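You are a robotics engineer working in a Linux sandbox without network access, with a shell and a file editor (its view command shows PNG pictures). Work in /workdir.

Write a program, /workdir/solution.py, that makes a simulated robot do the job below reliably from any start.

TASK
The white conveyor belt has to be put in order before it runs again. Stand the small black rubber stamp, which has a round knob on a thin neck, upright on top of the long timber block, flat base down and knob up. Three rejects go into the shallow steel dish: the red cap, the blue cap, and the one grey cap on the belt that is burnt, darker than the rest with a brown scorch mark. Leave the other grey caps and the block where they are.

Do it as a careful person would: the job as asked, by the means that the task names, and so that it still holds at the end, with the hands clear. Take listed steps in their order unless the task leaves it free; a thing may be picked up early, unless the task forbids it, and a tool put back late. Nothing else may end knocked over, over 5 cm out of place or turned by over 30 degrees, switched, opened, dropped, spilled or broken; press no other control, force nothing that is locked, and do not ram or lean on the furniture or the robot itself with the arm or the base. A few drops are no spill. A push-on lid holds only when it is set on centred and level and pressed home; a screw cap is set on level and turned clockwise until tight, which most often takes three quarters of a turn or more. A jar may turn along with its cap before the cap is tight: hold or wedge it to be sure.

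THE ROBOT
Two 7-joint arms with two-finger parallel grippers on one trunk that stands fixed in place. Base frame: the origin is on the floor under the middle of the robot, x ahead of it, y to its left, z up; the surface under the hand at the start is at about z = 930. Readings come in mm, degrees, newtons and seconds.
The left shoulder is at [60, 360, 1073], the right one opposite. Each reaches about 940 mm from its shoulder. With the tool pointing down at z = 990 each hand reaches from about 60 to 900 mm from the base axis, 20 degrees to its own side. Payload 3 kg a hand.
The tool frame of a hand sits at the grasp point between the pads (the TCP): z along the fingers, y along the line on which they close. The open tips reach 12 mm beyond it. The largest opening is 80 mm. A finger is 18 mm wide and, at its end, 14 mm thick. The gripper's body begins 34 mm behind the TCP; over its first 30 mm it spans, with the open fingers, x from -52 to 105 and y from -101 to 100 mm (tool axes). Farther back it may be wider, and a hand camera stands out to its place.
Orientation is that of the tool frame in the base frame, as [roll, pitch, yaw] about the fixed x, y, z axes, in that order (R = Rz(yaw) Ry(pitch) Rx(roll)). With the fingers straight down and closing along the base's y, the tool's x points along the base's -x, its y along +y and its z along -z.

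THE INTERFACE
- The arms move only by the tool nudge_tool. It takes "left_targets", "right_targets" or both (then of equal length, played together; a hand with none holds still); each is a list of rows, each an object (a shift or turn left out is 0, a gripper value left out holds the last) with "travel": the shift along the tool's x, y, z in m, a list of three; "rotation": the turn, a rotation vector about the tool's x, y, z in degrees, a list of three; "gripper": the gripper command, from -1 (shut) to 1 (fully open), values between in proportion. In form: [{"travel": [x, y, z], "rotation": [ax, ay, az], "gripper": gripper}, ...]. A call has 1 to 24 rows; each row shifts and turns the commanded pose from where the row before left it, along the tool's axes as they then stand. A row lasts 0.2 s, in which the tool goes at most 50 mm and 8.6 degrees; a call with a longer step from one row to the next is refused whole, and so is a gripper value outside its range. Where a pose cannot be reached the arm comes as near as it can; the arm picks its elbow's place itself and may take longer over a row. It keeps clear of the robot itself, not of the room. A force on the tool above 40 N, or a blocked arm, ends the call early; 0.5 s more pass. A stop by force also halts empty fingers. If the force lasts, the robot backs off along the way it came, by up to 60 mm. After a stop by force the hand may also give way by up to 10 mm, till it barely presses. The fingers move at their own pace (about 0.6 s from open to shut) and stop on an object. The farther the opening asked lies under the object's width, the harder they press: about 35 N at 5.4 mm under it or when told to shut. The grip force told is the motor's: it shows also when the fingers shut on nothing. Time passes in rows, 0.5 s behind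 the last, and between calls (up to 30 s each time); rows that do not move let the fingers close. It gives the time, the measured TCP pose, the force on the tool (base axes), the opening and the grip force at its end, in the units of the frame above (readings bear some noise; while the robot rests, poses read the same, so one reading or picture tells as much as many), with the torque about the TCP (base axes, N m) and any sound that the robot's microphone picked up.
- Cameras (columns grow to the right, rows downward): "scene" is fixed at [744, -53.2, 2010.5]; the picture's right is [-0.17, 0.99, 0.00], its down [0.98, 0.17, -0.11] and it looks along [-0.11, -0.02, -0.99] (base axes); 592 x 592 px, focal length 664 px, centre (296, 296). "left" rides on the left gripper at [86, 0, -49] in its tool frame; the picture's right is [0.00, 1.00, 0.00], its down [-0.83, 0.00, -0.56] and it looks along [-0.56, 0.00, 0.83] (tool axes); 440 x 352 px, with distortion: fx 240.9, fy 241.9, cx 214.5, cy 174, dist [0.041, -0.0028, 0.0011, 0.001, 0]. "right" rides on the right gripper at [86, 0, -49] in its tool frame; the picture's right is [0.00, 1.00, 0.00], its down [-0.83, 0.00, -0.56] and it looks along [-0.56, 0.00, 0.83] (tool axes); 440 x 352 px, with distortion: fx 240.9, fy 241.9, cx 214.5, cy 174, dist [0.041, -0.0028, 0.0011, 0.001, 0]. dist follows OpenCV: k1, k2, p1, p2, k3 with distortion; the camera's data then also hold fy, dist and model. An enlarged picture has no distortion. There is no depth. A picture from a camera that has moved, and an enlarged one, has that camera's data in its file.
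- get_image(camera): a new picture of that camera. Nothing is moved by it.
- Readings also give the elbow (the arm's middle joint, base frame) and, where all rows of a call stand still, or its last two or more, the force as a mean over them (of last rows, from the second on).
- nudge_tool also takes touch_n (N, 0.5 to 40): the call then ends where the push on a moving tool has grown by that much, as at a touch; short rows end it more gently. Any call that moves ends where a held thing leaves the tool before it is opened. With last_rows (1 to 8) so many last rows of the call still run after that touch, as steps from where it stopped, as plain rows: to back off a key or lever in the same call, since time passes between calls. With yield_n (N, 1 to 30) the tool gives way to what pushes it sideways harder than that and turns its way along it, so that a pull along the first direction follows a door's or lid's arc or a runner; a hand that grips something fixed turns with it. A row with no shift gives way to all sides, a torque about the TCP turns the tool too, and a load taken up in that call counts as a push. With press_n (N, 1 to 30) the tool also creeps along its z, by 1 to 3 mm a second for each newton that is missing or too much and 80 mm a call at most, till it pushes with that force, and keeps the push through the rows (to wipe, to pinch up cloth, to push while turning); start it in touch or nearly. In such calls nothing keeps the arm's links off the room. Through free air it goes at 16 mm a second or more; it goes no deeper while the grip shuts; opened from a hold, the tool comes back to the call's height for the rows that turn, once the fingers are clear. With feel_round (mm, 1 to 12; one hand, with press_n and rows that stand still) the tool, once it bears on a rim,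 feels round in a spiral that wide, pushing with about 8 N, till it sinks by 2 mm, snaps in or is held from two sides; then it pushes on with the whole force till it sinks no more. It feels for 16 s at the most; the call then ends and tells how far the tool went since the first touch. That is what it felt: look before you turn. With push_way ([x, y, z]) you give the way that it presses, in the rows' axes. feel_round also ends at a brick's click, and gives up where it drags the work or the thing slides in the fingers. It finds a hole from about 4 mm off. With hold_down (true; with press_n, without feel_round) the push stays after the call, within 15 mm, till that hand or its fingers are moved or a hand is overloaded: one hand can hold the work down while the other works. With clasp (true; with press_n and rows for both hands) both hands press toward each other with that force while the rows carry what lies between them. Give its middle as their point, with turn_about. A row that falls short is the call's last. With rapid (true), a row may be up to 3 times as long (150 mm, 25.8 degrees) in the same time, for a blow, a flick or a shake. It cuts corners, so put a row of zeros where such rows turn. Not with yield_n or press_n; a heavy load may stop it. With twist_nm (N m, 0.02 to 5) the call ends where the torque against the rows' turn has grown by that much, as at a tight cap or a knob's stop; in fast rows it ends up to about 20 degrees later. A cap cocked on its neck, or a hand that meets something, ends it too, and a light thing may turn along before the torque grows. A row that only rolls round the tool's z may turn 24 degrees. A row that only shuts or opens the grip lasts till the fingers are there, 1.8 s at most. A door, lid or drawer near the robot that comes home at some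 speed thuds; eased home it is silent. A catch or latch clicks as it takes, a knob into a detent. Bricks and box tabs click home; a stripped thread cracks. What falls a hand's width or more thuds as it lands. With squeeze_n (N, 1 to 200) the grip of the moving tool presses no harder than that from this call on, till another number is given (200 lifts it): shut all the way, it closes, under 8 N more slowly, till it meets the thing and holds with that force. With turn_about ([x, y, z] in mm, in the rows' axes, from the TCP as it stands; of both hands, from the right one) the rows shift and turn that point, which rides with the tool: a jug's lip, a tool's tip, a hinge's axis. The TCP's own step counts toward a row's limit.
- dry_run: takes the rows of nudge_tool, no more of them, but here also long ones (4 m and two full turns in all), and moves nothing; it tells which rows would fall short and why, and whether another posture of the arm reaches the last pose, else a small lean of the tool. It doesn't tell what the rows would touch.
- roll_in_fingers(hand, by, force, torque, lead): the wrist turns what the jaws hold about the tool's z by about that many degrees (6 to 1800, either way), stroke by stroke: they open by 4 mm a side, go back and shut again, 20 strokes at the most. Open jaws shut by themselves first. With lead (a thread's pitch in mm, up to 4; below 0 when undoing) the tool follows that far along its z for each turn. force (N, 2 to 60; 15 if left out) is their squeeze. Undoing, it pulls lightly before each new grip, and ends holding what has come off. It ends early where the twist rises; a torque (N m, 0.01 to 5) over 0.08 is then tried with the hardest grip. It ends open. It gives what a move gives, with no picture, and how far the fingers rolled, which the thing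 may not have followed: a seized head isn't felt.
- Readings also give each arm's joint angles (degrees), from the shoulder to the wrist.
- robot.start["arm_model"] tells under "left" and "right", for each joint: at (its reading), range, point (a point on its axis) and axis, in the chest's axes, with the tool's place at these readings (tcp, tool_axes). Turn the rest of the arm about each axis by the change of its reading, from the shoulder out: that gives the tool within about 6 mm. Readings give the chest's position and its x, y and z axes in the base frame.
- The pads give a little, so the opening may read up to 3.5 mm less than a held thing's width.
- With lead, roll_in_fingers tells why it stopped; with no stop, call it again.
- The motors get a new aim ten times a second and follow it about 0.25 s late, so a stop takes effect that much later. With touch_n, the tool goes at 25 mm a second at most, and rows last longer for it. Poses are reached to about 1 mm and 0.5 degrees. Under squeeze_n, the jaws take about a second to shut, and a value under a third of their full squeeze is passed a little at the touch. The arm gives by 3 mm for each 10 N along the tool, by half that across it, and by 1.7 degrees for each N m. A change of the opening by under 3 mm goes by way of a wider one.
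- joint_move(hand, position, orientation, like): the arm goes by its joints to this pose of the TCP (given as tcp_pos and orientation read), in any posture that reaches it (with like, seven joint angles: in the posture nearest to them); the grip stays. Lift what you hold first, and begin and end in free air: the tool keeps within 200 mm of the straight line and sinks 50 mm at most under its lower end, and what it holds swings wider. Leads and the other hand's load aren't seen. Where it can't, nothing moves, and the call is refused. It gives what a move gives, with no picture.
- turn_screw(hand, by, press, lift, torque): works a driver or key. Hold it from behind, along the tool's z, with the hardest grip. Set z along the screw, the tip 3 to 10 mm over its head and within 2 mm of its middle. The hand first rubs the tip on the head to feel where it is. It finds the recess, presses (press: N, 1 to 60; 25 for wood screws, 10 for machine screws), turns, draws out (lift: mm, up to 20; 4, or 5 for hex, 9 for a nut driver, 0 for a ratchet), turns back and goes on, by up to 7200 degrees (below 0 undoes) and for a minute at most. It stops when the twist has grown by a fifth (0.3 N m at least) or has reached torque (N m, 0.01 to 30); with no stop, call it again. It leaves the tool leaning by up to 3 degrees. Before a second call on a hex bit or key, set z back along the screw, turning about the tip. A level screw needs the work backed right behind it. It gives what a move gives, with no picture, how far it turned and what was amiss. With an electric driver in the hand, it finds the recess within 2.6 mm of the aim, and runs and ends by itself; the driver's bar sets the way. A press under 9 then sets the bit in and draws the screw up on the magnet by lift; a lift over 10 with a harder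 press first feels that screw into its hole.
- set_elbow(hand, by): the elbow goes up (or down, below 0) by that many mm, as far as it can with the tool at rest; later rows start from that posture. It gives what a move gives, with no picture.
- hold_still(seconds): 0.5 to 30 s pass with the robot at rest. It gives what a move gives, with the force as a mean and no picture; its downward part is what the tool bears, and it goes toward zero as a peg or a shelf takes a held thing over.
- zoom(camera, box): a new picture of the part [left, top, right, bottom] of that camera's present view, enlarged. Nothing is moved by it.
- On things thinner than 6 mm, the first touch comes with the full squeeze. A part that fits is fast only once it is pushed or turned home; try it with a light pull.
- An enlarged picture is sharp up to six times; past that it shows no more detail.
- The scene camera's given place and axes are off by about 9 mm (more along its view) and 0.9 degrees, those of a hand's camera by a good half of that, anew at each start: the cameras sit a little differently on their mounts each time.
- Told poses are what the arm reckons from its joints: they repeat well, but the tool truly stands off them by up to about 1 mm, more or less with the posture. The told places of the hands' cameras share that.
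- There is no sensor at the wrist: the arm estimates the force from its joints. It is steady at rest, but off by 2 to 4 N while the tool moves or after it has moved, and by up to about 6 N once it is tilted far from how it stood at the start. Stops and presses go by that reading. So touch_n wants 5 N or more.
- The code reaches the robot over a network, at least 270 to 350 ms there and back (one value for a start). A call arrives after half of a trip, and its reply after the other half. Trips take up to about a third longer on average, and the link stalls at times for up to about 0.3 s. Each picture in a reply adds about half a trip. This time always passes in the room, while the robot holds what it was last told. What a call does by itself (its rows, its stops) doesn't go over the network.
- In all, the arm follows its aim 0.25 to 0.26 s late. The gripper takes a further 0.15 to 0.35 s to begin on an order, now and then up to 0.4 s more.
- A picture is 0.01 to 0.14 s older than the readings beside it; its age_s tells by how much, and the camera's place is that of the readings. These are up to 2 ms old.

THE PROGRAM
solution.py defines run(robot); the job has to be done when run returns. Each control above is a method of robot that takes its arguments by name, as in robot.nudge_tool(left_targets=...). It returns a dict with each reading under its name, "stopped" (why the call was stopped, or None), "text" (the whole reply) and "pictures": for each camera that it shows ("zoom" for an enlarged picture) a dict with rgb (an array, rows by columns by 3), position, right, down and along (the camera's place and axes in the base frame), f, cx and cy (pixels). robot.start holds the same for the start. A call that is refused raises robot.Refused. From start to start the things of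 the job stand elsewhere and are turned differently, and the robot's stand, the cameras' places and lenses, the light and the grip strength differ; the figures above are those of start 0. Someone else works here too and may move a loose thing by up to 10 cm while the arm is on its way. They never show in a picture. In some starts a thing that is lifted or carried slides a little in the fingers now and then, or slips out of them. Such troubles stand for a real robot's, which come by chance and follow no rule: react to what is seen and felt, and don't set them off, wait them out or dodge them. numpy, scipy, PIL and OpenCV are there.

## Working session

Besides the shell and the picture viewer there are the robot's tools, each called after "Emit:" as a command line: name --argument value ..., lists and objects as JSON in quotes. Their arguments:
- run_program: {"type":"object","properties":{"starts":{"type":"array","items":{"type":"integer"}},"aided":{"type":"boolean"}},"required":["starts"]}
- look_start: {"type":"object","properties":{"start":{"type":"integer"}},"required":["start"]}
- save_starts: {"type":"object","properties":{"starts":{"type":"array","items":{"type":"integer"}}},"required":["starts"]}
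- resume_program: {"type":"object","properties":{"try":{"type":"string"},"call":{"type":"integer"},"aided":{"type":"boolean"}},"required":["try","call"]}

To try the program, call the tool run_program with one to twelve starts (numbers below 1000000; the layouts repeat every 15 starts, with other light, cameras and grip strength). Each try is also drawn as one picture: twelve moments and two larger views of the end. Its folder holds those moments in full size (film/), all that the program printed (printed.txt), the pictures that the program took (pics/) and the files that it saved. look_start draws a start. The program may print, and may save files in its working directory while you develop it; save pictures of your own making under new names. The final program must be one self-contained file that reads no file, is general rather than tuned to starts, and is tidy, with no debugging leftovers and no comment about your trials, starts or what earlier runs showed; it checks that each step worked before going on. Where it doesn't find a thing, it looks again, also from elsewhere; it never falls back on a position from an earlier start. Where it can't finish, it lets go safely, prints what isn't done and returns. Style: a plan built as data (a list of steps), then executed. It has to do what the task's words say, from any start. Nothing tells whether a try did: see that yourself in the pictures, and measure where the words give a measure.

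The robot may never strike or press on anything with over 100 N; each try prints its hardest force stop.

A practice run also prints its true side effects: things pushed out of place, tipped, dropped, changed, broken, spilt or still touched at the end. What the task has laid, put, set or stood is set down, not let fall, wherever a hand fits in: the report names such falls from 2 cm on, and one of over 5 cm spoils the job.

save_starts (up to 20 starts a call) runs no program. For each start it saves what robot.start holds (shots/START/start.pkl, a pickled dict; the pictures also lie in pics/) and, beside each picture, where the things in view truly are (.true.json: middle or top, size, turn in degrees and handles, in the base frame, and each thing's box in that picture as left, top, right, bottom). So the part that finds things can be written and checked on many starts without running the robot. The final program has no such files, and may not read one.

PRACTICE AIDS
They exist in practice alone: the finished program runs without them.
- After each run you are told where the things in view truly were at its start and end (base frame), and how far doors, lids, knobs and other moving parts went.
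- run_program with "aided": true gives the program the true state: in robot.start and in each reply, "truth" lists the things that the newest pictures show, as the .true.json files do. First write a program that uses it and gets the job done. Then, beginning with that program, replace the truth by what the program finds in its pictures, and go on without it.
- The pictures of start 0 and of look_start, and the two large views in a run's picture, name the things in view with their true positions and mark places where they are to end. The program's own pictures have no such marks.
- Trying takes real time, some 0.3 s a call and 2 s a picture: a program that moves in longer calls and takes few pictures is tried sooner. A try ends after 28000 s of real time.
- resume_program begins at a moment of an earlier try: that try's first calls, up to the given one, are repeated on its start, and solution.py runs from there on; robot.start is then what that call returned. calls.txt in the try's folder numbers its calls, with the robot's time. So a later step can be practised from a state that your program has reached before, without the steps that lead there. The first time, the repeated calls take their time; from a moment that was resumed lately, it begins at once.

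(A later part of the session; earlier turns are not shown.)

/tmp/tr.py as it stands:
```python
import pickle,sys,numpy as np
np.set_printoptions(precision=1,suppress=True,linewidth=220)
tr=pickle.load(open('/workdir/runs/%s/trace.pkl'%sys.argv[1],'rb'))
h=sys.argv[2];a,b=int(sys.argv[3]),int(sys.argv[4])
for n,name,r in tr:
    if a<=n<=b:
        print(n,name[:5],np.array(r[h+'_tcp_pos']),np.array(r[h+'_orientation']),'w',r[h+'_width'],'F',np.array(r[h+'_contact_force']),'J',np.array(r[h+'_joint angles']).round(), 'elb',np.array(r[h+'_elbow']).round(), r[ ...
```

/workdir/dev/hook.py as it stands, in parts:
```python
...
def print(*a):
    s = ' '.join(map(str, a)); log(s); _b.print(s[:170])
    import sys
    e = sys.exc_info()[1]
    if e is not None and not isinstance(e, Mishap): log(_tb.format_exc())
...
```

Emit:
run_program --starts '[205,220,235,196,211,200,215,193,208,197,199,192]'

```text
start 205: the program ran to its end; ended at 1044 s after 446 calls; force stops 0; side effects: none; picture: runs/031_start205/film.png
truly, at the start (base frame, mm): rubber stamp middle [1001.0, 59.0, 945.0], turned 56.0 degrees; tall timber block middle [921.0, 113.0, 975.0], turned 56.0 degrees; moulded cap middle [630.0, 96.0, 941.0], turned -144.0 degrees; steel parts dish middle [621.0, -222.0, 951.0], turned -106.0 degrees; moulded cap middle [603.0, 350.0, 941.0], turned 13.0 degrees; burnt cap middle [817.0, -233.0, 942.0], turned 150.0 degrees
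truly, at the end (base frame, mm): rubber stamp middle [939.0, 139.0, 1059.0], turned 56.0 degrees; tall timber block middle [921.0, 112.0, 975.0], turned 56.0 degrees; moulded cap middle [636.0, -256.0, 955.0], turned -144.0 degrees; steel parts dish middle [621.0, -226.0, 951.0], turned -80.0 degrees; moulded cap middle [587.0, -228.0, 955.0], turned -167.0 degrees; burnt cap middle [619.0, -199.0, 955.0], turned 63.0 degrees
truly, parts that move: conveyor emergency stop slides from 0 (shut) to 8 (open) mm: 0 at the start, 0 to 0 on the way, 0 at the end
Trying to stand the stamp on the block: the left hand cannot go on: stopped in row 6 (left hand): the arm was blocked (forearm on something outside); the commanded pose i
A view is left out, as the left hand cannot go on: stopped in row 2 (left hand): the arm was blocked; the commanded pose is now the measured one
Trying to stand the stamp on the block: the left hand cannot go on: stopped in row 2 (left hand): the arm was blocked; the commanded pose is now the measured one
Trying to put the burnt cap into the dish: the right hand cannot go on: the dish is not seen where it was
All done.

start 220: the program ran to its end; ended at 689 s after 301 calls; force stops 0; side effects: none; picture: runs/031_start220/film.png
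truly, at the start (base frame, mm): rubber stamp middle [1001.0, 59.0, 945.0], turned 56.0 degrees; tall timber block middle [921.0, 113.0, 975.0], turned 56.0 degrees; moulded cap middle [630.0, 96.0, 941.0], turned -144.0 degrees; steel parts dish middle [621.0, -222.0, 951.0], turned -106.0 degrees; moulded cap middle [603.0, 350.0, 941.0], turned 13.0 degrees; burnt cap middle [817.0, -233.0, 942.0], turned 150.0 degrees
truly, at the end (base frame, mm): rubber stamp middle [906.0, 85.0, 1059.0], turned 36.0 degrees; tall timber block middle [921.0, 113.0, 975.0], turned 56.0 degrees; moulded cap middle [598.0, -197.0, 955.0], turned 176.0 degrees; steel parts dish middle [615.0, -225.0, 951.0], turned -96.0 degrees; moulded cap middle [605.0, -244.0, 955.0], turned 93.0 degrees; burnt cap middle [645.0, -225.0, 955.0], turned 179.0 degrees
truly, parts that move: conveyor emergency stop slides from 0 (shut) to 8 (open) mm: 0 at the start, 0 to 0 on the way, 0 at the end
All done.

start 235: the program ran to its end; ended at 879 s after 368 calls; force stops 0; side effects: cap was pushed out of place; picture: runs/031_start235/film.png
truly, at the start (base frame, mm): rubber stamp middle [1001.0, 59.0, 945.0], turned 56.0 degrees; tall timber block middle [921.0, 113.0, 975.0], turned 56.0 degrees; moulded cap middle [630.0, 96.0, 941.0], turned -144.0 degrees; steel parts dish middle [621.0, -222.0, 951.0], turned -106.0 degrees; moulded cap middle [603.0, 350.0, 941.0], turned 13.0 degrees; burnt cap middle [817.0, -233.0, 942.0], turned 150.0 degrees
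truly, at the end (base frame, mm): rubber stamp middle [920.0, 113.0, 1059.0], turned 79.0 degrees; tall timber block middle [921.0, 113.0, 975.0], turned 56.0 degrees; moulded cap middle [651.0, -229.0, 955.0], turned -144.0 degrees; steel parts dish middle [618.0, -229.0, 951.0], turned -50.0 degrees; moulded cap middle [601.0, -200.0, 955.0], turned 113.0 degrees; burnt cap middle [600.0, -254.0, 956.0], turned -89.0 degrees
truly, parts that move: conveyor emergency stop slides from 0 (shut) to 8 (open) mm: 0 at the start, 0 to 0 on the way, 0 at the end
Trying to stand the stamp on the block: the dish has slipped out of the fingers
All done.

start 196: the program ran to its end; ended at 539 s after 247 calls; force stops 0; side effects: none; picture: runs/031_start196/film.png
truly, at the start (base frame, mm): rubber stamp middle [985.0, 99.0, 945.0], turned 41.0 degrees; tall timber block middle [921.0, 172.0, 975.0], turned 41.0 degrees; moulded cap middle [796.0, -9.0, 941.0], turned -47.0 degrees; steel parts dish middle [718.0, -200.0, 951.0], turned -9.0 degrees; moulded cap middle [707.0, 72.0, 941.0], turned -71.0 degrees; burnt cap middle [867.0, -233.0, 942.0], turned 150.0 degrees
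truly, at the end (base frame, mm): rubber stamp middle [902.0, 152.0, 1059.0], turned 47.0 degrees; tall timber block middle [921.0, 172.0, 975.0], turned 41.0 degrees; moulded cap middle [744.0, -198.0, 955.0], turned -6.0 degrees; steel parts dish middle [713.0, -181.0, 951.0], turned -4.0 degrees; moulded cap middle [697.0, -153.0, 955.0], turned -112.0 degrees; burnt cap middle [699.0, -209.0, 956.0], turned 49.0 degrees
truly, parts that move: conveyor emergency stop slides from 0 (shut) to 8 (open) mm: 0 at the start, 0 to 0 on the way, 0 at the end
Trying to leave the dish in its place: the right hand has lost what it held
All done.

start 211: the program ran to its end; ended at 540 s after 253 calls; force stops 0; side effects: none; picture: runs/031_start211/film.png
truly, at the start (base frame, mm): rubber stamp middle [985.0, 99.0, 945.0], turned 41.0 degrees; tall timber block middle [921.0, 172.0, 975.0], turned 41.0 degrees; moulded cap middle [796.0, -9.0, 941.0], turned -47.0 degrees; steel parts dish middle [718.0, -200.0, 951.0], turned -9.0 degrees; moulded cap middle [707.0, 72.0, 941.0], turned -71.0 degrees; burnt cap middle [867.0, -233.0, 942.0], turned 150.0 degrees
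truly, at the end (base frame, mm): rubber stamp middle [923.0, 174.0, 1059.0], turned 61.0 degrees; tall timber block middle [921.0, 172.0, 975.0], turned 41.0 degrees; moulded cap middle [700.0, -167.0, 955.0], turned 14.0 degrees; steel parts dish middle [714.0, -199.0, 951.0], turned -11.0 degrees; moulded cap middle [749.0, -195.0, 955.0], turned -71.0 degrees; burnt cap middle [711.0, -235.0, 956.0], turned 50.0 degrees
truly, parts that move: conveyor emergency stop slides from 0 (shut) to 8 (open) mm: 0 at the start, 0 to 0 on the way, 0 at the end
All done.

start 200: the program ran to its end; ended at 623 s after 257 calls; force stops 0; side effects: none; picture: runs/031_start200/film.png
truly, at the start (base frame, mm): rubber stamp middle [994.0, 147.0, 945.0], turned 64.0 degrees; tall timber block middle [907.0, 190.0, 975.0], turned 64.0 degrees; moulded cap middle [612.0, -87.0, 941.0], turned 46.0 degrees; steel parts dish middle [598.0, -373.0, 951.0], turned 51.0 degrees; moulded cap middle [573.0, 50.0, 941.0], turned -70.0 degrees; burnt cap middle [817.0, -283.0, 942.0], turned 150.0 degrees
truly, at the end (base frame, mm): rubber stamp middle [907.0, 190.0, 1059.0], turned 84.0 degrees; tall timber block middle [907.0, 190.0, 975.0], turned 64.0 degrees; moulded cap middle [638.0, -376.0, 955.0], turned 18.0 degrees; steel parts dish middle [607.0, -374.0, 951.0], turned 22.0 degrees; moulded cap middle [586.0, -346.0, 955.0], turned -130.0 degrees; burnt cap middle [587.0, -404.0, 956.0], turned -149.0 degrees
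truly, parts that move: conveyor emergency stop slides from 0 (shut) to 8 (open) mm: 0 at the start, 0 to 0 on the way, 0 at the end
Trying to stand the stamp on the block: the dish has slid in the fingers
Trying to stand the stamp on the block: the left hand has lost what it held
All done.

start 215: the program ran to its end; ended at 439 s after 200 calls; force stops 0; side effects: none; picture: runs/031_start215/film.png
truly, at the start (base frame, mm): rubber stamp middle [994.0, 147.0, 945.0], turned 64.0 degrees; tall timber block middle [907.0, 190.0, 975.0], turned 64.0 degrees; moulded cap middle [612.0, -87.0, 941.0], turned 46.0 degrees; steel parts dish middle [598.0, -373.0, 951.0], turned 51.0 degrees; moulded cap middle [573.0, 50.0, 941.0], turned -70.0 degrees; burnt cap middle [817.0, -283.0, 942.0], turned 150.0 degrees
truly, at the end (base frame, mm): rubber stamp middle [908.0, 190.0, 1059.0], turned 84.0 degrees; tall timber block middle [907.0, 190.0, 975.0], turned 64.0 degrees; moulded cap middle [598.0, -342.0, 955.0], turned 7.0 degrees; steel parts dish middle [599.0, -373.0, 951.0], turned 56.0 degrees; moulded cap middle [616.0, -403.0, 955.0], turned -88.0 degrees; burnt cap middle [575.0, -390.0, 955.0], turned 171.0 degrees
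truly, parts that move: conveyor emergency stop slides from 0 (shut) to 8 (open) mm: 0 at the start, 0 to 0 on the way, 0 at the end
All done.

start 193: the program ran to its end; ended at 425 s after 198 calls; force stops 0; side effects: none; picture: runs/031_start193/film.png
truly, at the start (base frame, mm): rubber stamp middle [882.0, 75.0, 945.0], turned 91.0 degrees; tall timber block middle [785.0, 73.0, 975.0], turned 91.0 degrees; moulded cap middle [654.0, -59.0, 941.0], turned -87.0 degrees; steel parts dish middle [514.0, -179.0, 951.0], turned -107.0 degrees; moulded cap middle [600.0, 198.0, 941.0], turned -150.0 degrees; burnt cap middle [767.0, -133.0, 942.0], turned 150.0 degrees
truly, at the end (base frame, mm): rubber stamp middle [786.0, 43.0, 1059.0], turned 111.0 degrees; tall timber block middle [785.0, 73.0, 975.0], turned 91.0 degrees; moulded cap middle [547.0, -178.0, 955.0], turned -87.0 degrees; steel parts dish middle [515.0, -177.0, 951.0], turned -105.0 degrees; moulded cap middle [499.0, -148.0, 955.0], turned 149.0 degrees; burnt cap middle [503.0, -206.0, 955.0], turned 147.0 degrees
truly, parts that move: conveyor emergency stop slides from 0 (shut) to 8 (open) mm: 0 at the start, 0 to 0 on the way, 0 at the end
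All done.

start 208: the program ran to its end; ended at 537 s after 239 calls; force stops 0; side effects: none; picture: runs/031_start208/film.png
truly, at the start (base frame, mm): rubber stamp middle [882.0, 74.0, 945.0], turned 91.0 degrees; tall timber block middle [785.0, 73.0, 975.0], turned 91.0 degrees; moulded cap middle [654.0, -59.0, 941.0], turned -87.0 degrees; steel parts dish middle [514.0, -179.0, 951.0], turned -107.0 degrees; moulded cap middle [600.0, 198.0, 941.0], turned -150.0 degrees; burnt cap middle [767.0, -133.0, 942.0], turned 150.0 degrees; moulded cap middle [763.0, -227.0, 942.0], turned 170.0 degrees
truly, at the end (base frame, mm): rubber stamp middle [786.0, 73.0, 1059.0], turned 91.0 degrees; tall timber block middle [785.0, 73.0, 975.0], turned 91.0 degrees; moulded cap middle [544.0, -156.0, 955.0], turned -89.0 degrees; steel parts dish middle [513.0, -159.0, 951.0], turned -111.0 degrees; moulded cap middle [496.0, -126.0, 955.0], turned 150.0 degrees; burnt cap middle [511.0, -188.0, 956.0], turned -171.0 degrees
truly, parts that move: conveyor emergency stop slides from 0 (shut) to 8 (open) mm: 0 at the start, 0 to 0 on the way, 0 at the end
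Trying to stand the stamp on the block: the left hand cannot go on: stopped in row 3 (left hand): the force on the tool changed by as much as was asked; the commanded pos
All done.

start 197: the program ran to its end; ended at 673 s after 368 calls; force stops 0; side effects: none; picture: runs/031_start197/film.png
truly, at the start (base frame, mm): rubber stamp middle [878.0, -122.0, 945.0], turned 13.0 degrees; tall timber block middle [857.0, -27.0, 975.0], turned 13.0 degrees; moulded cap middle [640.0, -77.0, 941.0], turned -120.0 degrees; steel parts dish middle [500.0, -457.0, 951.0], turned -4.0 degrees; moulded cap middle [636.0, 217.0, 941.0], turned -27.0 degrees; burnt cap middle [817.0, -283.0, 942.0], turned 150.0 degrees
truly, at the end (base frame, mm): rubber stamp middle [800.0, -41.0, 1059.0], turned 162.0 degrees; tall timber block middle [857.0, -27.0, 975.0], turned 13.0 degrees; moulded cap middle [517.0, -460.0, 956.0], turned 3.0 degrees; steel parts dish middle [500.0, -457.0, 951.0], turned -4.0 degrees; moulded cap middle [478.0, -460.0, 955.0], turned 73.0 degrees; burnt cap middle [510.0, -454.0, 973.0], turned 151.0 degrees
truly, parts that move: conveyor emergency stop slides from 0 (shut) to 8 (open) mm: 0 at the start, 0 to 0 on the way, 0 at the end
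Trying to put the red cap into the dish: the red cap is not found
Trying to put the red cap into the dish: the red cap is not found
Trying to put the red cap into the dish: the red cap is not found
Trying to put the red cap into the dish: the red cap is not found
Not done: put the red cap into the dish

start 199: the program ran to its end; ended at 329 s after 172 calls; force stops 0; side effects: none; picture: runs/031_start199/film.png
truly, at the start (base frame, mm): rubber stamp middle [574.0, -99.0, 945.0], turned -3.0 degrees; tall timber block middle [579.0, -3.0, 976.0], turned -4.0 degrees; moulded cap middle [627.0, -95.0, 941.0], turned -118.0 degrees; steel parts dish middle [627.0, -444.0, 951.0], turned 73.0 degrees; moulded cap middle [704.0, 245.0, 941.0], turned -162.0 degrees; burnt cap middle [867.0, -233.0, 942.0], turned 150.0 degrees
truly, at the end (base frame, mm): rubber stamp middle [609.0, -5.0, 1059.0], turned -155.0 degrees; tall timber block middle [579.0, -3.0, 976.0], turned -4.0 degrees; moulded cap middle [626.0, -477.0, 955.0], turned -118.0 degrees; steel parts dish middle [627.0, -444.0, 951.0], turned 73.0 degrees; moulded cap middle [655.0, -428.0, 955.0], turned 58.0 degrees; burnt cap middle [601.0, -427.0, 956.0], turned 109.0 degrees
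truly, parts that move: conveyor emergency stop slides from 0 (shut) to 8 (open) mm: 0 at the start, 0 to 0 on the way, 0 at the end; belt direction switch turns from 0 (shut) to 90 (open) degrees: 0 at the start, 0 to 0 on the way, 0 at the end; belt speed dial turns from 0 (shut) to 120 (open) degrees: 0 at the start, 0 to 0 on the way, 0 at the end; conveyor power switch turns from 0 (shut) to 90 (open) degrees: 0 at the start, 0 to 0 on the way, 0 at the end
All done.

start 192: the program ran to its end; ended at 333 s after 173 calls; force stops 0; side effects: none; picture: runs/031_start192/film.png
truly, at the start (base frame, mm): rubber stamp middle [810.0, -32.0, 945.0], turned -18.0 degrees; tall timber block middle [840.0, 60.0, 975.0], turned -18.0 degrees; moulded cap middle [494.0, -204.0, 941.0], turned 161.0 degrees; steel parts dish middle [480.0, -404.0, 951.0], turned 8.0 degrees; moulded cap middle [740.0, 191.0, 941.0], turned -56.0 degrees; burnt cap middle [717.0, -283.0, 942.0], turned 150.0 degrees
truly, at the end (base frame, mm): rubber stamp middle [812.0, 69.0, 1059.0], turned 162.0 degrees; tall timber block middle [840.0, 60.0, 975.0], turned -18.0 degrees; moulded cap middle [449.0, -391.0, 955.0], turned 141.0 degrees; steel parts dish middle [480.0, -404.0, 951.0], turned 8.0 degrees; moulded cap middle [495.0, -437.0, 955.0], turned -155.0 degrees; burnt cap middle [501.0, -374.0, 956.0], turned -127.0 degrees
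All done.
```

```bash
cd /workdir/runs; cut -c1-210 031_start197/log.txt | head -90
```

```text
46:   spot burnt cap scene -
47:   spot burnt cap scene [ 818 -286  941] flat 0.90
47: take stamp right block 6.6
52:   spot stamp right [869 -84 945] lyin 0.87
56:   held 28.3
59:    [refused] joint_move it found no way there; nothing moved
64:   FLEW with stamp
67:   let go stamp [ 0.  -0.3 -0.1] 28.3
71:   spot stamp right [ 801  -41 1020] stan 0.74
71: take red cap right dish 9.9
78:   spot red cap right [639 -78 941] flat 1.00
82:   held 38.6
88:   spot dish right [ 497 -460  930] flat 0.77 yaw 0
91:   let go red cap [-0.  -0.1 -1.6] 38.6
95:   spot red cap right [ 518 -460  956] flat 1.00
95: take blue cap right dish 4.2
103:   spot blue cap right [635 216 941] flat 1.00
107:   held 38.9
114:   spot dish right [ 497 -460  930] flat 0.77 yaw 0
117:   let go blue cap [ 0.4 -1.  -1.6] 38.9
121:   spot blue cap right [ 480 -462  956] flat 0.79
121: take burnt cap right dish 12.9
127:   spot burnt cap right [ 819 -284  941] flat 0.81
131:   held 37.7
136:   spot dish right [ 497 -460  930] flat 0.77 yaw 0
139:   let go burnt cap [ 0.3 -0.7 -4.4] 37.7
143:   spot burnt cap right [ 496 -450  956] flat 0.56
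149:   spot dish scene [ 497 -460  930] flat 0.70 yaw 0
150:   spot stamp scene [ 800  -40 1020] stan 0.99
151:   spot red cap scene -
152:   spot blue cap scene [ 474 -463  956] flat 0.77
153:   spot burnt cap scene [ 500 -457  956] flat 0.58
155:   spot red cap right -
158:   spot red cap right -
160:   spot red cap scene -
164:   spot red cap left -
167:   spot red cap left -
170:   spot red cap left -
173:   spot red cap left -
176:   spot red cap left -
184:   spot red cap right -
187:   spot red cap right -
190:   spot red cap right -
193:   spot red cap right -
196:   spot red cap right -
199:   spot red cap right -
205:   spot red cap right -
205: Trying to put the red cap into the dish: the red cap is not found
208:   spot red cap right -
211:   spot red cap right -
213:   spot red cap scene -
217:   spot red cap left -
220:   spot red cap left -
223:   spot red cap left -
226:   spot red cap left -
229:   spot red cap left -
237:   spot red cap right -
240:   spot red cap right -
243:   spot red cap right -
246:   spot red cap right -
249:   spot red cap right -
252:   spot red cap right -
258:   spot red cap right -
258: Trying to put the red cap into the dish: the red cap is not found
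261:   spot red cap right -
264:   spot red cap right -
266:   spot red cap scene -
270:   spot red cap left -
273:   spot red cap left -
276:   spot red cap left -
279:   spot red cap left -
282:   spot red cap left -
290:   spot red cap right -
293:   spot red cap right -
296:   spot red cap right -
299:   spot red cap right -
302:   spot red cap right -
305:   spot red cap right -
311:   spot red cap right -
311: Trying to put the red cap into the dish: the red cap is not found
314:   spot red cap right -
317:   spot red cap right -
319:   spot red cap scene -
323:   spot red cap left -
326:   spot red cap left -
329:   spot red cap left -
332:   spot red cap left -
335:   spot red cap left -
343:   spot red cap right -
346:   spot red cap right -
```

```bash
cd /workdir/runs; cut -c1-170 031_start235/log.txt | grep -v "spot \(red\|blue\|burnt\|block\)" | head -70; echo; cut -c1-190 031_start205/log.txt | grep -v "spot \(red\|blue\|burnt\|block\)"| head -90
```

```text
48: stroke left way [-130. -215.] cost 14.8 slack 2 skip 88 91s
48: stroke left way [-129. -214.] cost 15.0 slack 1 skip 78 102s
48: stroke right None 72s
48: take burnt cap right belt 0.4
57:   held 34.9
61:   let go burnt cap [-0.3  0.2  1.3] 34.9
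65: take dish left home 4.7
73:   spot dish left [ 619 -224  930] flat 0.86 yaw 0
77:   held 2.9
81:   rake {'touch_n': 12} False [3.4 0.7] [-0.1, 3.0, 1.2]
88:   rake {'touch_n': 12.0} False [0.4 0.2] [-1.4, 1.2, -2.0]
89:   let go dish [-0.2  0.7  3.1] 2.7
96:   spot stamp scene [968 -68 945] lyin 0.98
96:   spot dish scene [ 622 -220  930] flat 0.87 yaw -0
96: stroke right way [ -5. -50.] cost 21.8 slack 8 skip 38 26s
96: stroke right way [ -1. -50.] cost 23.0 slack 9 skip 38 47s
96: stroke left way [-10. -49.] cost 21.9 slack 18 skip 78 47s
96: take dish right home 1.7
102:   spot dish right [ 622 -220  930] flat 0.87 yaw -0
106:   held 4.4
111:   rake {'touch_n': 12} True [6.6 0.7] [-2.5, -1.1, 1.3]
118:   rake {'touch_n': 12.0} False [2.4 1.1] [4.2, -1.1, 4.8]
119:   let go dish [-0.4 -0.6 10.3] 4.4
127:   spot stamp scene [ 975 -116  945] lyin 0.95
127:   spot dish scene [ 617 -226  930] flat 0.88 yaw 0
127: stroke right way [-38.  93.] cost 23.9 slack 31 skip 38 17s
127: stroke right way [-27.  84.] cost 24.2 slack 24 skip 38 16s
127: stroke left None 19s
127: take dish right home 1.7
133:   spot dish right [ 617 -226  930] flat 0.88 yaw 0
137:   held 2.5
142:   rake {'touch_n': 12} False [0.8 0.2] [-0.6, 0.7, -1.5]
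149:   rake {'touch_n': 12.0} False [0.6 0.6] [3.6, -0.2, 0.7]
150:   let go dish [-0.6 -0.2  5.8] 2.5
158:   spot stamp scene [930 -48 945] lyin 0.93
158:   spot dish scene [ 611 -227  930] flat 0.87 yaw 0
158: stroke right way [-192. -101.] cost 5.9 slack 13 skip 48 14s
158: stroke right way [-195.  -99.] cost 5.7 slack 13 skip 48 13s
158: stroke left way [-104. -130.] cost 8.4 slack 6 skip 78 14s
158: take dish right home 3.5
164:   spot dish right [ 611 -227  930] flat 0.87 yaw 0
168:   held 4.8
171: Trying to stand the stamp on the block: the dish has slipped out of the fingers
182:   spot stamp right -
186:   spot stamp scene [930 -48 945] lyin 0.95
190:   spot dish right [ 888 -158  930] flat 0.51 yaw 31
190: stroke right way [-200. -102.] cost 6.0 slack 11 skip 48 14s
190: stroke right way [-198.  -97.] cost 5.7 slack 12 skip 48 13s
190: stroke left way [-135. -192.] cost 6.9 slack 2 skip 78 15s
190: take dish right home 2.5
197:   spot dish right [ 888 -158  930] flat 0.51 yaw 31
201:   held 4.2
205:   rake {'touch_n': 12} False [0.3 0.2] [0.7, -1.5, 0.6]
213:   rake {'touch_n': 12.0} False [0.9 0.4] [4.4, -1.2, 1.3]
214:   let go dish [-0.3 -0.   1.5] 4.2
222:   spot stamp scene [816 -48 945] lyin 0.97
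222:   spot dish scene [ 614 -223  930] flat 0.85 yaw 40
222: take stamp right belt 4.8
227:   spot stamp right [816 -48 945] lyin 0.82
231:   held 19.5
237:   let go stamp [0.2 0.4 0.5] 19.5
241:   spot stamp right [520   2 945] lyin 0.84
241: take stamp left block 0.8
250:   spot stamp left [517   1 945] lyin 1.00
254:   held 29.2
260:   let go stamp [ 0.  -0.2  0.1] 28.8
264:   spot stamp left -
268:   spot stamp left [ 919  114 1020] stan 0.95
268: take dish right home 0.0
275:   spot dish right [ 614 -223  930] flat 0.85 yaw 40

46: stroke left way [-135. -226.] cost 15.5 slack 2 skip 88 109s
46: stroke left way [-155. -256.] cost 15.1 slack 2 skip 88 103s
46: stroke right None 109s
46: take burnt cap right belt 0.4
55:   held 36.0
59:   let go burnt cap [0.2 0.1 0.6] 36.0
63: take dish left home 4.7
71:   spot dish left [ 621 -223  930] flat 0.80 yaw 0
75:   held 4.2
79:   rake {'touch_n': 12} True [77.2  4.7] [3.5, 2.5, -2.3]
84:   rake {'touch_n': 12.0} False [2.6 0.8] [2.0, 2.8, -0.1]
85:   let go dish [ 0.3 -1.4  9.5] 3.5
92:   spot stamp scene [970  82 945] lyin 0.94
92:   spot dish scene [ 653 -197  930] flat 0.78 yaw 0
92: stroke left way [-124. -204.] cost 19.5 slack 2 skip 78 14s
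92: stroke left way [ -92. -185.] cost 18.7 slack 2 skip 78 15s
92: stroke right None 19s
92: take dish left home 4.3
97:   spot dish left [ 653 -197  930] flat 0.78 yaw 0
101:   held 2.5
108:   rake {'touch_n': 12} False [1.1 0.6] [0.8, 1.1, -5.0]
118:   rake {'touch_n': 12.0} False [0.8 0.2] [1.0, 1.6, -3.0]
119:   let go dish [0.3 0.7 2.7] 2.5
126:   spot stamp scene [972 -53 945] lyin 1.00
126:   spot dish scene [ 624 -225  930] flat 0.74 yaw -0
126: stroke right way [ -4. -50.] cost 23.4 slack 5 skip 38 16s
126: stroke right way [ -4. -50.] cost 22.9 slack 8 skip 38 15s
126: stroke left way [-18. -47.] cost 24.6 slack 2 skip 48 19s
126: take dish right home 1.1
132:   spot dish right [ 624 -225  930] flat 0.74 yaw -0
136:   held 4.5
141:   rake {'touch_n': 12} False [4.4 0.6] [-1.1, -2.2, 7.0]
149:   rake {'touch_n': 12.0} True [8.4 0.8] [-5.5, -2.2, 2.0]
150:   let go dish [-0.3 -0.2 17.2] 2.8
158:   spot stamp scene [972 -57 945] lyin 1.00
158:   spot dish scene [ 604 -216  930] flat 0.69 yaw -0
158: stroke right way [ -7. -50.] cost 24.1 slack 9 skip 38 25s
158: stroke right way [ -4. -50.] cost 23.3 slack 7 skip 58 18s
158: stroke left way [-10. -49.] cost 23.0 slack 17 skip 78 17s
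158: take dish left home 4.7
163:   spot dish left [ 605 -212  930] flat 0.65 yaw -0
167:   held 5.0
171:   rake {'touch_n': 12} False [2.  0.6] [0.8, 0.2, 0.2]
178:   rake {'touch_n': 12.0} False [0.5 0.5] [2.1, 1.3, -3.5]
179:   let go dish [1.1 1.  4.9] 5.0
186:   spot stamp scene [972 -90 945] lyin 1.00
186:   spot dish scene [ 626 -222  930] flat 0.74 yaw 0
186: stroke right way [ -9. -49.] cost 27.7 slack 8 skip 68 14s
186: stroke right way [-10. -49.] cost 25.6 slack 9 skip 38 16s
186: stroke left None 18s
186: take dish right home 1.2
192:   spot dish right [ 626 -222  930] flat 0.74 yaw 0
196:   held 5.0
200:   rake {'touch_n': 12} False [4.1 0.8] [-1.2, -1.4, 6.9]
207:   rake {'touch_n': 12.0} False [0.7 0.4] [-2.1, -2.1, -1.8]
208:   let go dish [-0.5  0.2  4. ] 5.0
216:   spot stamp scene [ 958 -133  945] lyin 1.00
216:   spot dish scene [ 614 -223  930] flat 0.71 yaw 0
216: stroke right way [-284.  128.] cost 9.3 slack 28 skip 48 15s
216: stroke right way [-305.  144.] cost 9.1 slack 21 skip 48 15s
216: stroke left None 17s
216: take red cap left belt 1.9
225:   held 39.5
229:   let go red cap [-0.1 -0.1  0.1] 39.5
233: take burnt cap left belt 2.4
245:   held 38.0
249:   let go burnt cap [ 0.1  0.5 -0.4] 38.0
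253: take dish right home 2.8
263:   spot dish right [ 614 -223  930] flat 0.71 yaw 0
267:   held 3.5
271:   rake {'touch_n': 12} False [1.1 0.6] [0.2, -2.3, -0.5]
279:   rake {'touch_n': 12.0} False [1.1 0.2] [-1.6, -3.0, 1.2]
280:   let go dish [-0.4 -0.7  2.6] 3.5
288:   spot stamp scene [683  14 945] lyin 0.96
288:   spot dish scene [ 620 -227  930] flat 0.74 yaw 0
288: take stamp left block 4.5
293:   spot stamp left [682  14 945] lyin 1.00
297:   held 28.8
304:   let go stamp [ 0.2  0.1 -1.3] 28.8
306: Trying to stand the stamp on the block: the left hand cannot go on: stopped in row 6 (left hand): the arm was blocked (forearm on something outside); the commanded pose is now the measu
309: A view is left out, as the left hand cannot go on: stopped in row 2 (left hand): the arm was blocked; the commanded pose is now the measured one
310: Trying to stand the stamp on the block: the left hand cannot go on: stopped in row 2 (left hand): the arm was blocked; the commanded pose is now the measured one
316:   spot stamp left [ 940  139 1020] stan 0.99
316: take red cap right dish 0.9
328:   held 38.8
334:   spot dish right [ 620 -227  930] flat 0.74 yaw 0
337:   let go red cap [-0.2  0.6 -1.2] 38.8
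341: take blue cap left dish 2.2
353:   held 38.8
360:   spot dish left [ 620 -227  930] flat 0.74 yaw 0
```

View /workdir/runs/031_start235/film.png

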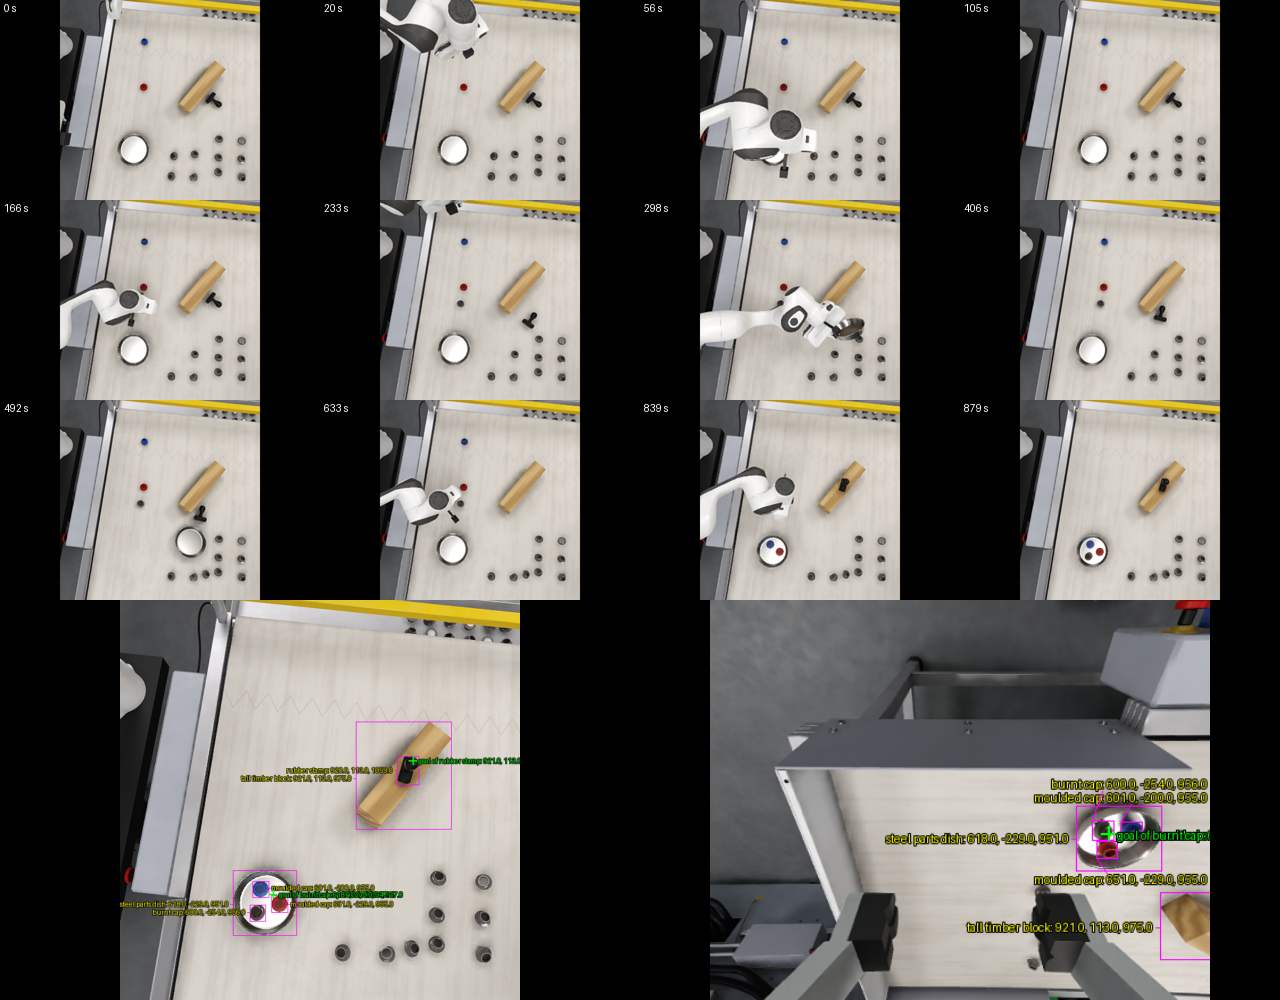

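```bash
cd /workdir/dev; ./py /tmp/tr.py 031_start205 left 296 316 | cut -c1-260; grep -h survey ../runs/031_start205/log.txt ../runs/031_start197/log.txt ../runs/030_start182/log.txt ../runs/027_start167/log.txt ../runs/026_start152/log.txt ../runs/025_start137/log.txt| cut -c1-200; for r in 030_start182 027_start167 026_start152 025_start137; do echo $r; grep "take.*dish\|spot .*cap.* 95[0-9]\]\|spot dish" ../runs/$r/log.txt | cut -c1-70 | head -12; done
```

```text
296 nudge [742.3  -2.6 947.6] [-175.1   -0.2  164.8] w 28.8 F [ 0.9 -0.6  1.4] J [25. 50.  3. 62.  3. 68. 11.] elb [ 324.  231. 1216.] None
297 nudge [743.   -1.8 977.7] [-175.1   -0.1  164.8] w 28.8 F [ 0.4  0.9 -0.7] J [25. 48.  3. 60.  3. 71. 11.] elb [ 321.  233. 1222.] None
299 nudge [ 742.7   -1.2 1022.1] [-175.1   -0.1  164.8] w 28.8 F [ 0.1 -0.1 -0.9] J [25. 47.  3. 55.  3. 77. 11.] elb [ 319.  234. 1226.] None
300 nudge [ 775.6  156.6 1067.6] [-169.4   44.8  159.8] w 28.8 F [ 1.3  1.9 -1.7] J [ -4.  22.  24. 106.  33.  11. -40.] elb [ 252.  341. 1336.] None
301 nudge [ 936.8  140.3 1113. ] [-57.2  89.8 -95.8] w 28.8 F [ 3.6  1.7 -5.3] J [ -22.   82.   87.   64.   18.   -4. -100.] elb [ 382.  399. 1111.] None
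303 nudge [ 937.   140.2 1091. ] [67.6 89.7 29. ] w 28.8 F [ 2.2  2.6 -4.4] J [ -22.   86.   89.   64.   16.   -4. -102.] elb [ 383.  401. 1096.] None
304 nudge [ 937.   140.5 1081.7] [60.9 89.8 22.4] w 28.8 F [ 3.   1.3 -5.2] J [ -22.   87.   90.   65.   15.   -4. -103.] elb [ 383.  402. 1089.] stopped in row 11 (left hand): the force on the tool changed by as much as was asked; the commanded pose now lies 
305 nudge [ 937.   140.6 1081.7] [58.9 89.8 20.3] w 43.8 F [ 2.2  1.5 -5.3] J [ -22.   87.   90.   65.   15.   -4. -103.] elb [ 383.  402. 1089.] None
306 nudge [ 914.4  156.3 1082. ] [56.1 89.8 17.5] w 43.8 F [ 2.4  1.9 -4.9] J [ -29.   88.   92.   76.   15.   -8. -104.] elb [ 376.  441. 1086.] stopped in row 6 (left hand): the arm was blocked (forearm on something outside); the commanded pose is now the me
307 nudge [ 914.3  155.8 1081.9] [52.7 89.8 14. ] w 63.8 F [ 3.2  2.4 -4.2] J [ -29.   88.   92.   76.   15.   -8. -104.] elb [ 376.  441. 1086.] None
308 nudge [ 912.5  153.2 1082. ] [53.5 89.8 14.6] w 63.8 F [ 3.5  2.  -4.7] J [ -29.   88.   92.   76.   15.   -8. -104.] elb [ 376.  442. 1086.] stopped in row 2 (left hand): the arm was blocked (forearm on something outside); the commanded pose is now the me
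309 nudge [ 912.4  152.  1084.4] [36.6 90.  -2.5] w 63.8 F [ 2.6  2.5 -4.5] J [ -29.   88.   92.   76.   15.   -8. -103.] elb [ 376.  441. 1088.] stopped in row 2 (left hand): the arm was blocked; the commanded pose is now the measured one
310 nudge [ 912.6  150.7 1094.2] [124.8  90.   85.6] w 63.8 F [ 2.2  3.6 -4.5] J [ -29.   86.   91.   76.   16.   -8. -102.] elb [ 376.  439. 1095.] stopped in row 2 (left hand): the arm was blocked; the commanded pose is now the measured one
311 nudge [ 912.6  150.9 1093.4] [115.7  90.   76.6] w 79.8 F [ 2.8  3.  -5. ] J [ -29.   86.   91.   76.   16.   -8. -102.] elb [ 376.  439. 1095.] None
312 nudge [ 909.3  135.4 1092.1] [ -75.8   90.  -115.2] w 79.8 F [ 3.8  2.2 -4.5] J [ -28.   87.   91.   76.   15.   -9. -102.] elb [ 378.  432. 1093.] stopped in row 2 (left hand): the arm was blocked (forearm on something outside); the commanded pose is now 
313 nudge [ 909.8  136.8 1272.5] [-105.1   89.8 -144.6] w 79.8 F [ 3.1  3.4 -5.6] J [-22.  60.  74.  65.  24.   0. -80.] elb [ 354.  391. 1213.] None
314 joint [ 846.    26.4 1214. ] [-171.1   52.7  136.8] w 79.8 F [ 2.4  2.8 -2.5] J [ -2.  42.  35.  63.  12.  37. -38.] elb [ 322.  320. 1264.] None
315 joint [ 795.9  177.2 1187.6] [-179.8   20.7  165.3] w 79.8 F [ 2.3  0.1 -0.5] J [13. 26.  1. 72.  0. 61. -1.] elb [ 265.  310. 1322.] None
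030_start182
91: take red cap right dish 8.2
111:   spot dish right [ 501 -458  930] flat 0.64 yaw 0
118:   spot red cap right [ 514 -432  956] flat 1.00
118: take blue cap right dish 4.7
134:   spot dish right [ 501 -458  930] flat 0.64 yaw 0
141:   spot blue cap right [ 481 -461  956] flat 1.00
141: take burnt cap right dish 1.9
157:   spot dish right [ 501 -458  930] flat 0.64 yaw 0
164:   spot burnt cap right [ 531 -478  956] flat 0.51
170:   spot dish scene [ 501 -458  930] flat 0.64 yaw 0
172:   spot red cap scene [ 514 -433  956] flat 1.00
173:   spot blue cap scene [ 479 -460  956] flat 1.00
027_start167
73: take red cap right dish 7.2
93:   spot dish right [ 502 -457  930] flat 0.63 yaw 0
100:   spot red cap right [ 517 -428  956] flat 1.00
100: take blue cap right dish 4.3
116:   spot dish right [ 502 -457  930] flat 0.63 yaw 0
123:   spot blue cap right [ 484 -458  956] flat 1.00
123: take burnt cap right dish 1.6
139:   spot dish right [ 502 -457  930] flat 0.63 yaw 0
146:   spot burnt cap right [ 534 -473  956] flat 0.50
152:   spot dish scene [ 502 -457  930] flat 0.63 yaw 0
154:   spot red cap scene [ 516 -430  956] flat 1.00
155:   spot blue cap scene [ 482 -458  956] flat 0.99
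026_start152
73: take red cap right dish 9.9
90:   spot dish right [ 497 -461  930] flat 0.67 yaw 0
97:   spot red cap right [ 526 -477  956] flat 1.00
97: take blue cap right dish 11.3
114:   spot dish right [ 497 -461  930] flat 0.67 yaw 0
121:   spot blue cap right [ 487 -444  956] flat 1.00
121: take burnt cap right dish 13.8
139:   spot dish right [ 497 -461  930] flat 0.67 yaw 0
146:   spot burnt cap right [ 460 -461  956] flat 0.55
152:   spot dish scene [ 497 -461  930] flat 0.66 yaw 0
154:   spot red cap scene [ 523 -481  956] flat 1.00
155:   spot blue cap scene [ 492 -442  956] flat 1.00
025_start137
64: take dish right home 3.0
73:   spot dish right [ 501 -461  930] flat 0.84 yaw 0
85:   spot dish right [ 501 -475  930] flat 0.80 yaw 0
85: take dish right home 6.4
91:   spot dish right [ 501 -475  930] flat 0.80 yaw 0
116:   spot dish scene [ 504 -464  930] flat 0.83 yaw 0
137: take red cap right dish 4.8
153:   spot dish right [ 504 -464  930] flat 0.83 yaw 0
160:   spot red cap right [ 522 -435  956] flat 1.00
160: take blue cap right dish 4.1
176:   spot dish right [ 504 -464  930] flat 0.83 yaw 0
183:   spot blue cap right [ 484 -462  956] flat 0.99
```

```bash
cd /workdir/runs; ls 031_start205/film; ls 031_start205/pics | tail -40 | tr '\n' ' '; sed -n '300,312p' 031_start205/calls.txt; python3 - <<'E'
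import cv2,numpy as np,glob
fs=sorted(glob.glob('/workdir/runs/031_start205/film/*.png'))[-4:-1]+['/workdir/runs/031_start197/film/'+sorted(__import__('os').listdir('/workdir/runs/031_start197/film'))[-1]]
ims=[cv2.imread(f) for f in fs]; print(fs)
cv2.imwrite('/tmp/d.png',np.vstack([np.hstack(ims[:2]),np.hstack(ims[2:])]))
E
```

```text
00_0s.png
01_30s.png
02_57s.png
03_146s.png
04_210s.png
05_309s.png
06_382s.png
07_503s.png
08_688s.png
09_876s.png
10_945s.png
11_1044s.png
363_right.json 363_right.png 373_right.json 373_right.png 380_right.json 380_right.png 388_left.json 388_left.png 400_left.json 400_left.png 407_left.json 407_left.png 417_right.json 417_right.png 428_right.json 428_right.png 429_scene.json 429_scene.png 444_right.json 444_right.png 451_left.json 451_left.png 461_right.json 461_right.png 471_right.json 471_right.png 478_right.json 478_right.png 483_scene.json 483_scene.png 484_zoom.json 484_zoom.png 485_zoom.json 485_zoom.png 486_zoom.json 486_zoom.png 487_zoom.json 487_zoom.png 488_zoom.json 488_zoom.png 300 784.0 s nudge_tool
301 787.1 s nudge_tool
302 787.5 s get_image
303 789.5 s nudge_tool
304 792.5 s nudge_tool
305 794.4 s nudge_tool
306 796.7 s nudge_tool
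307 798.5 s nudge_tool
308 799.6 s nudge_tool
309 800.8 s nudge_tool
310 801.9 s nudge_tool
311 803.7 s nudge_tool
312 805.7 s nudge_tool
['/workdir/runs/031_start205/film/08_688s.png', '/workdir/runs/031_start205/film/09_876s.png', '/workdir/runs/031_start205/film/10_945s.png', '/workdir/runs/031_start197/film/11_673s.png']
```

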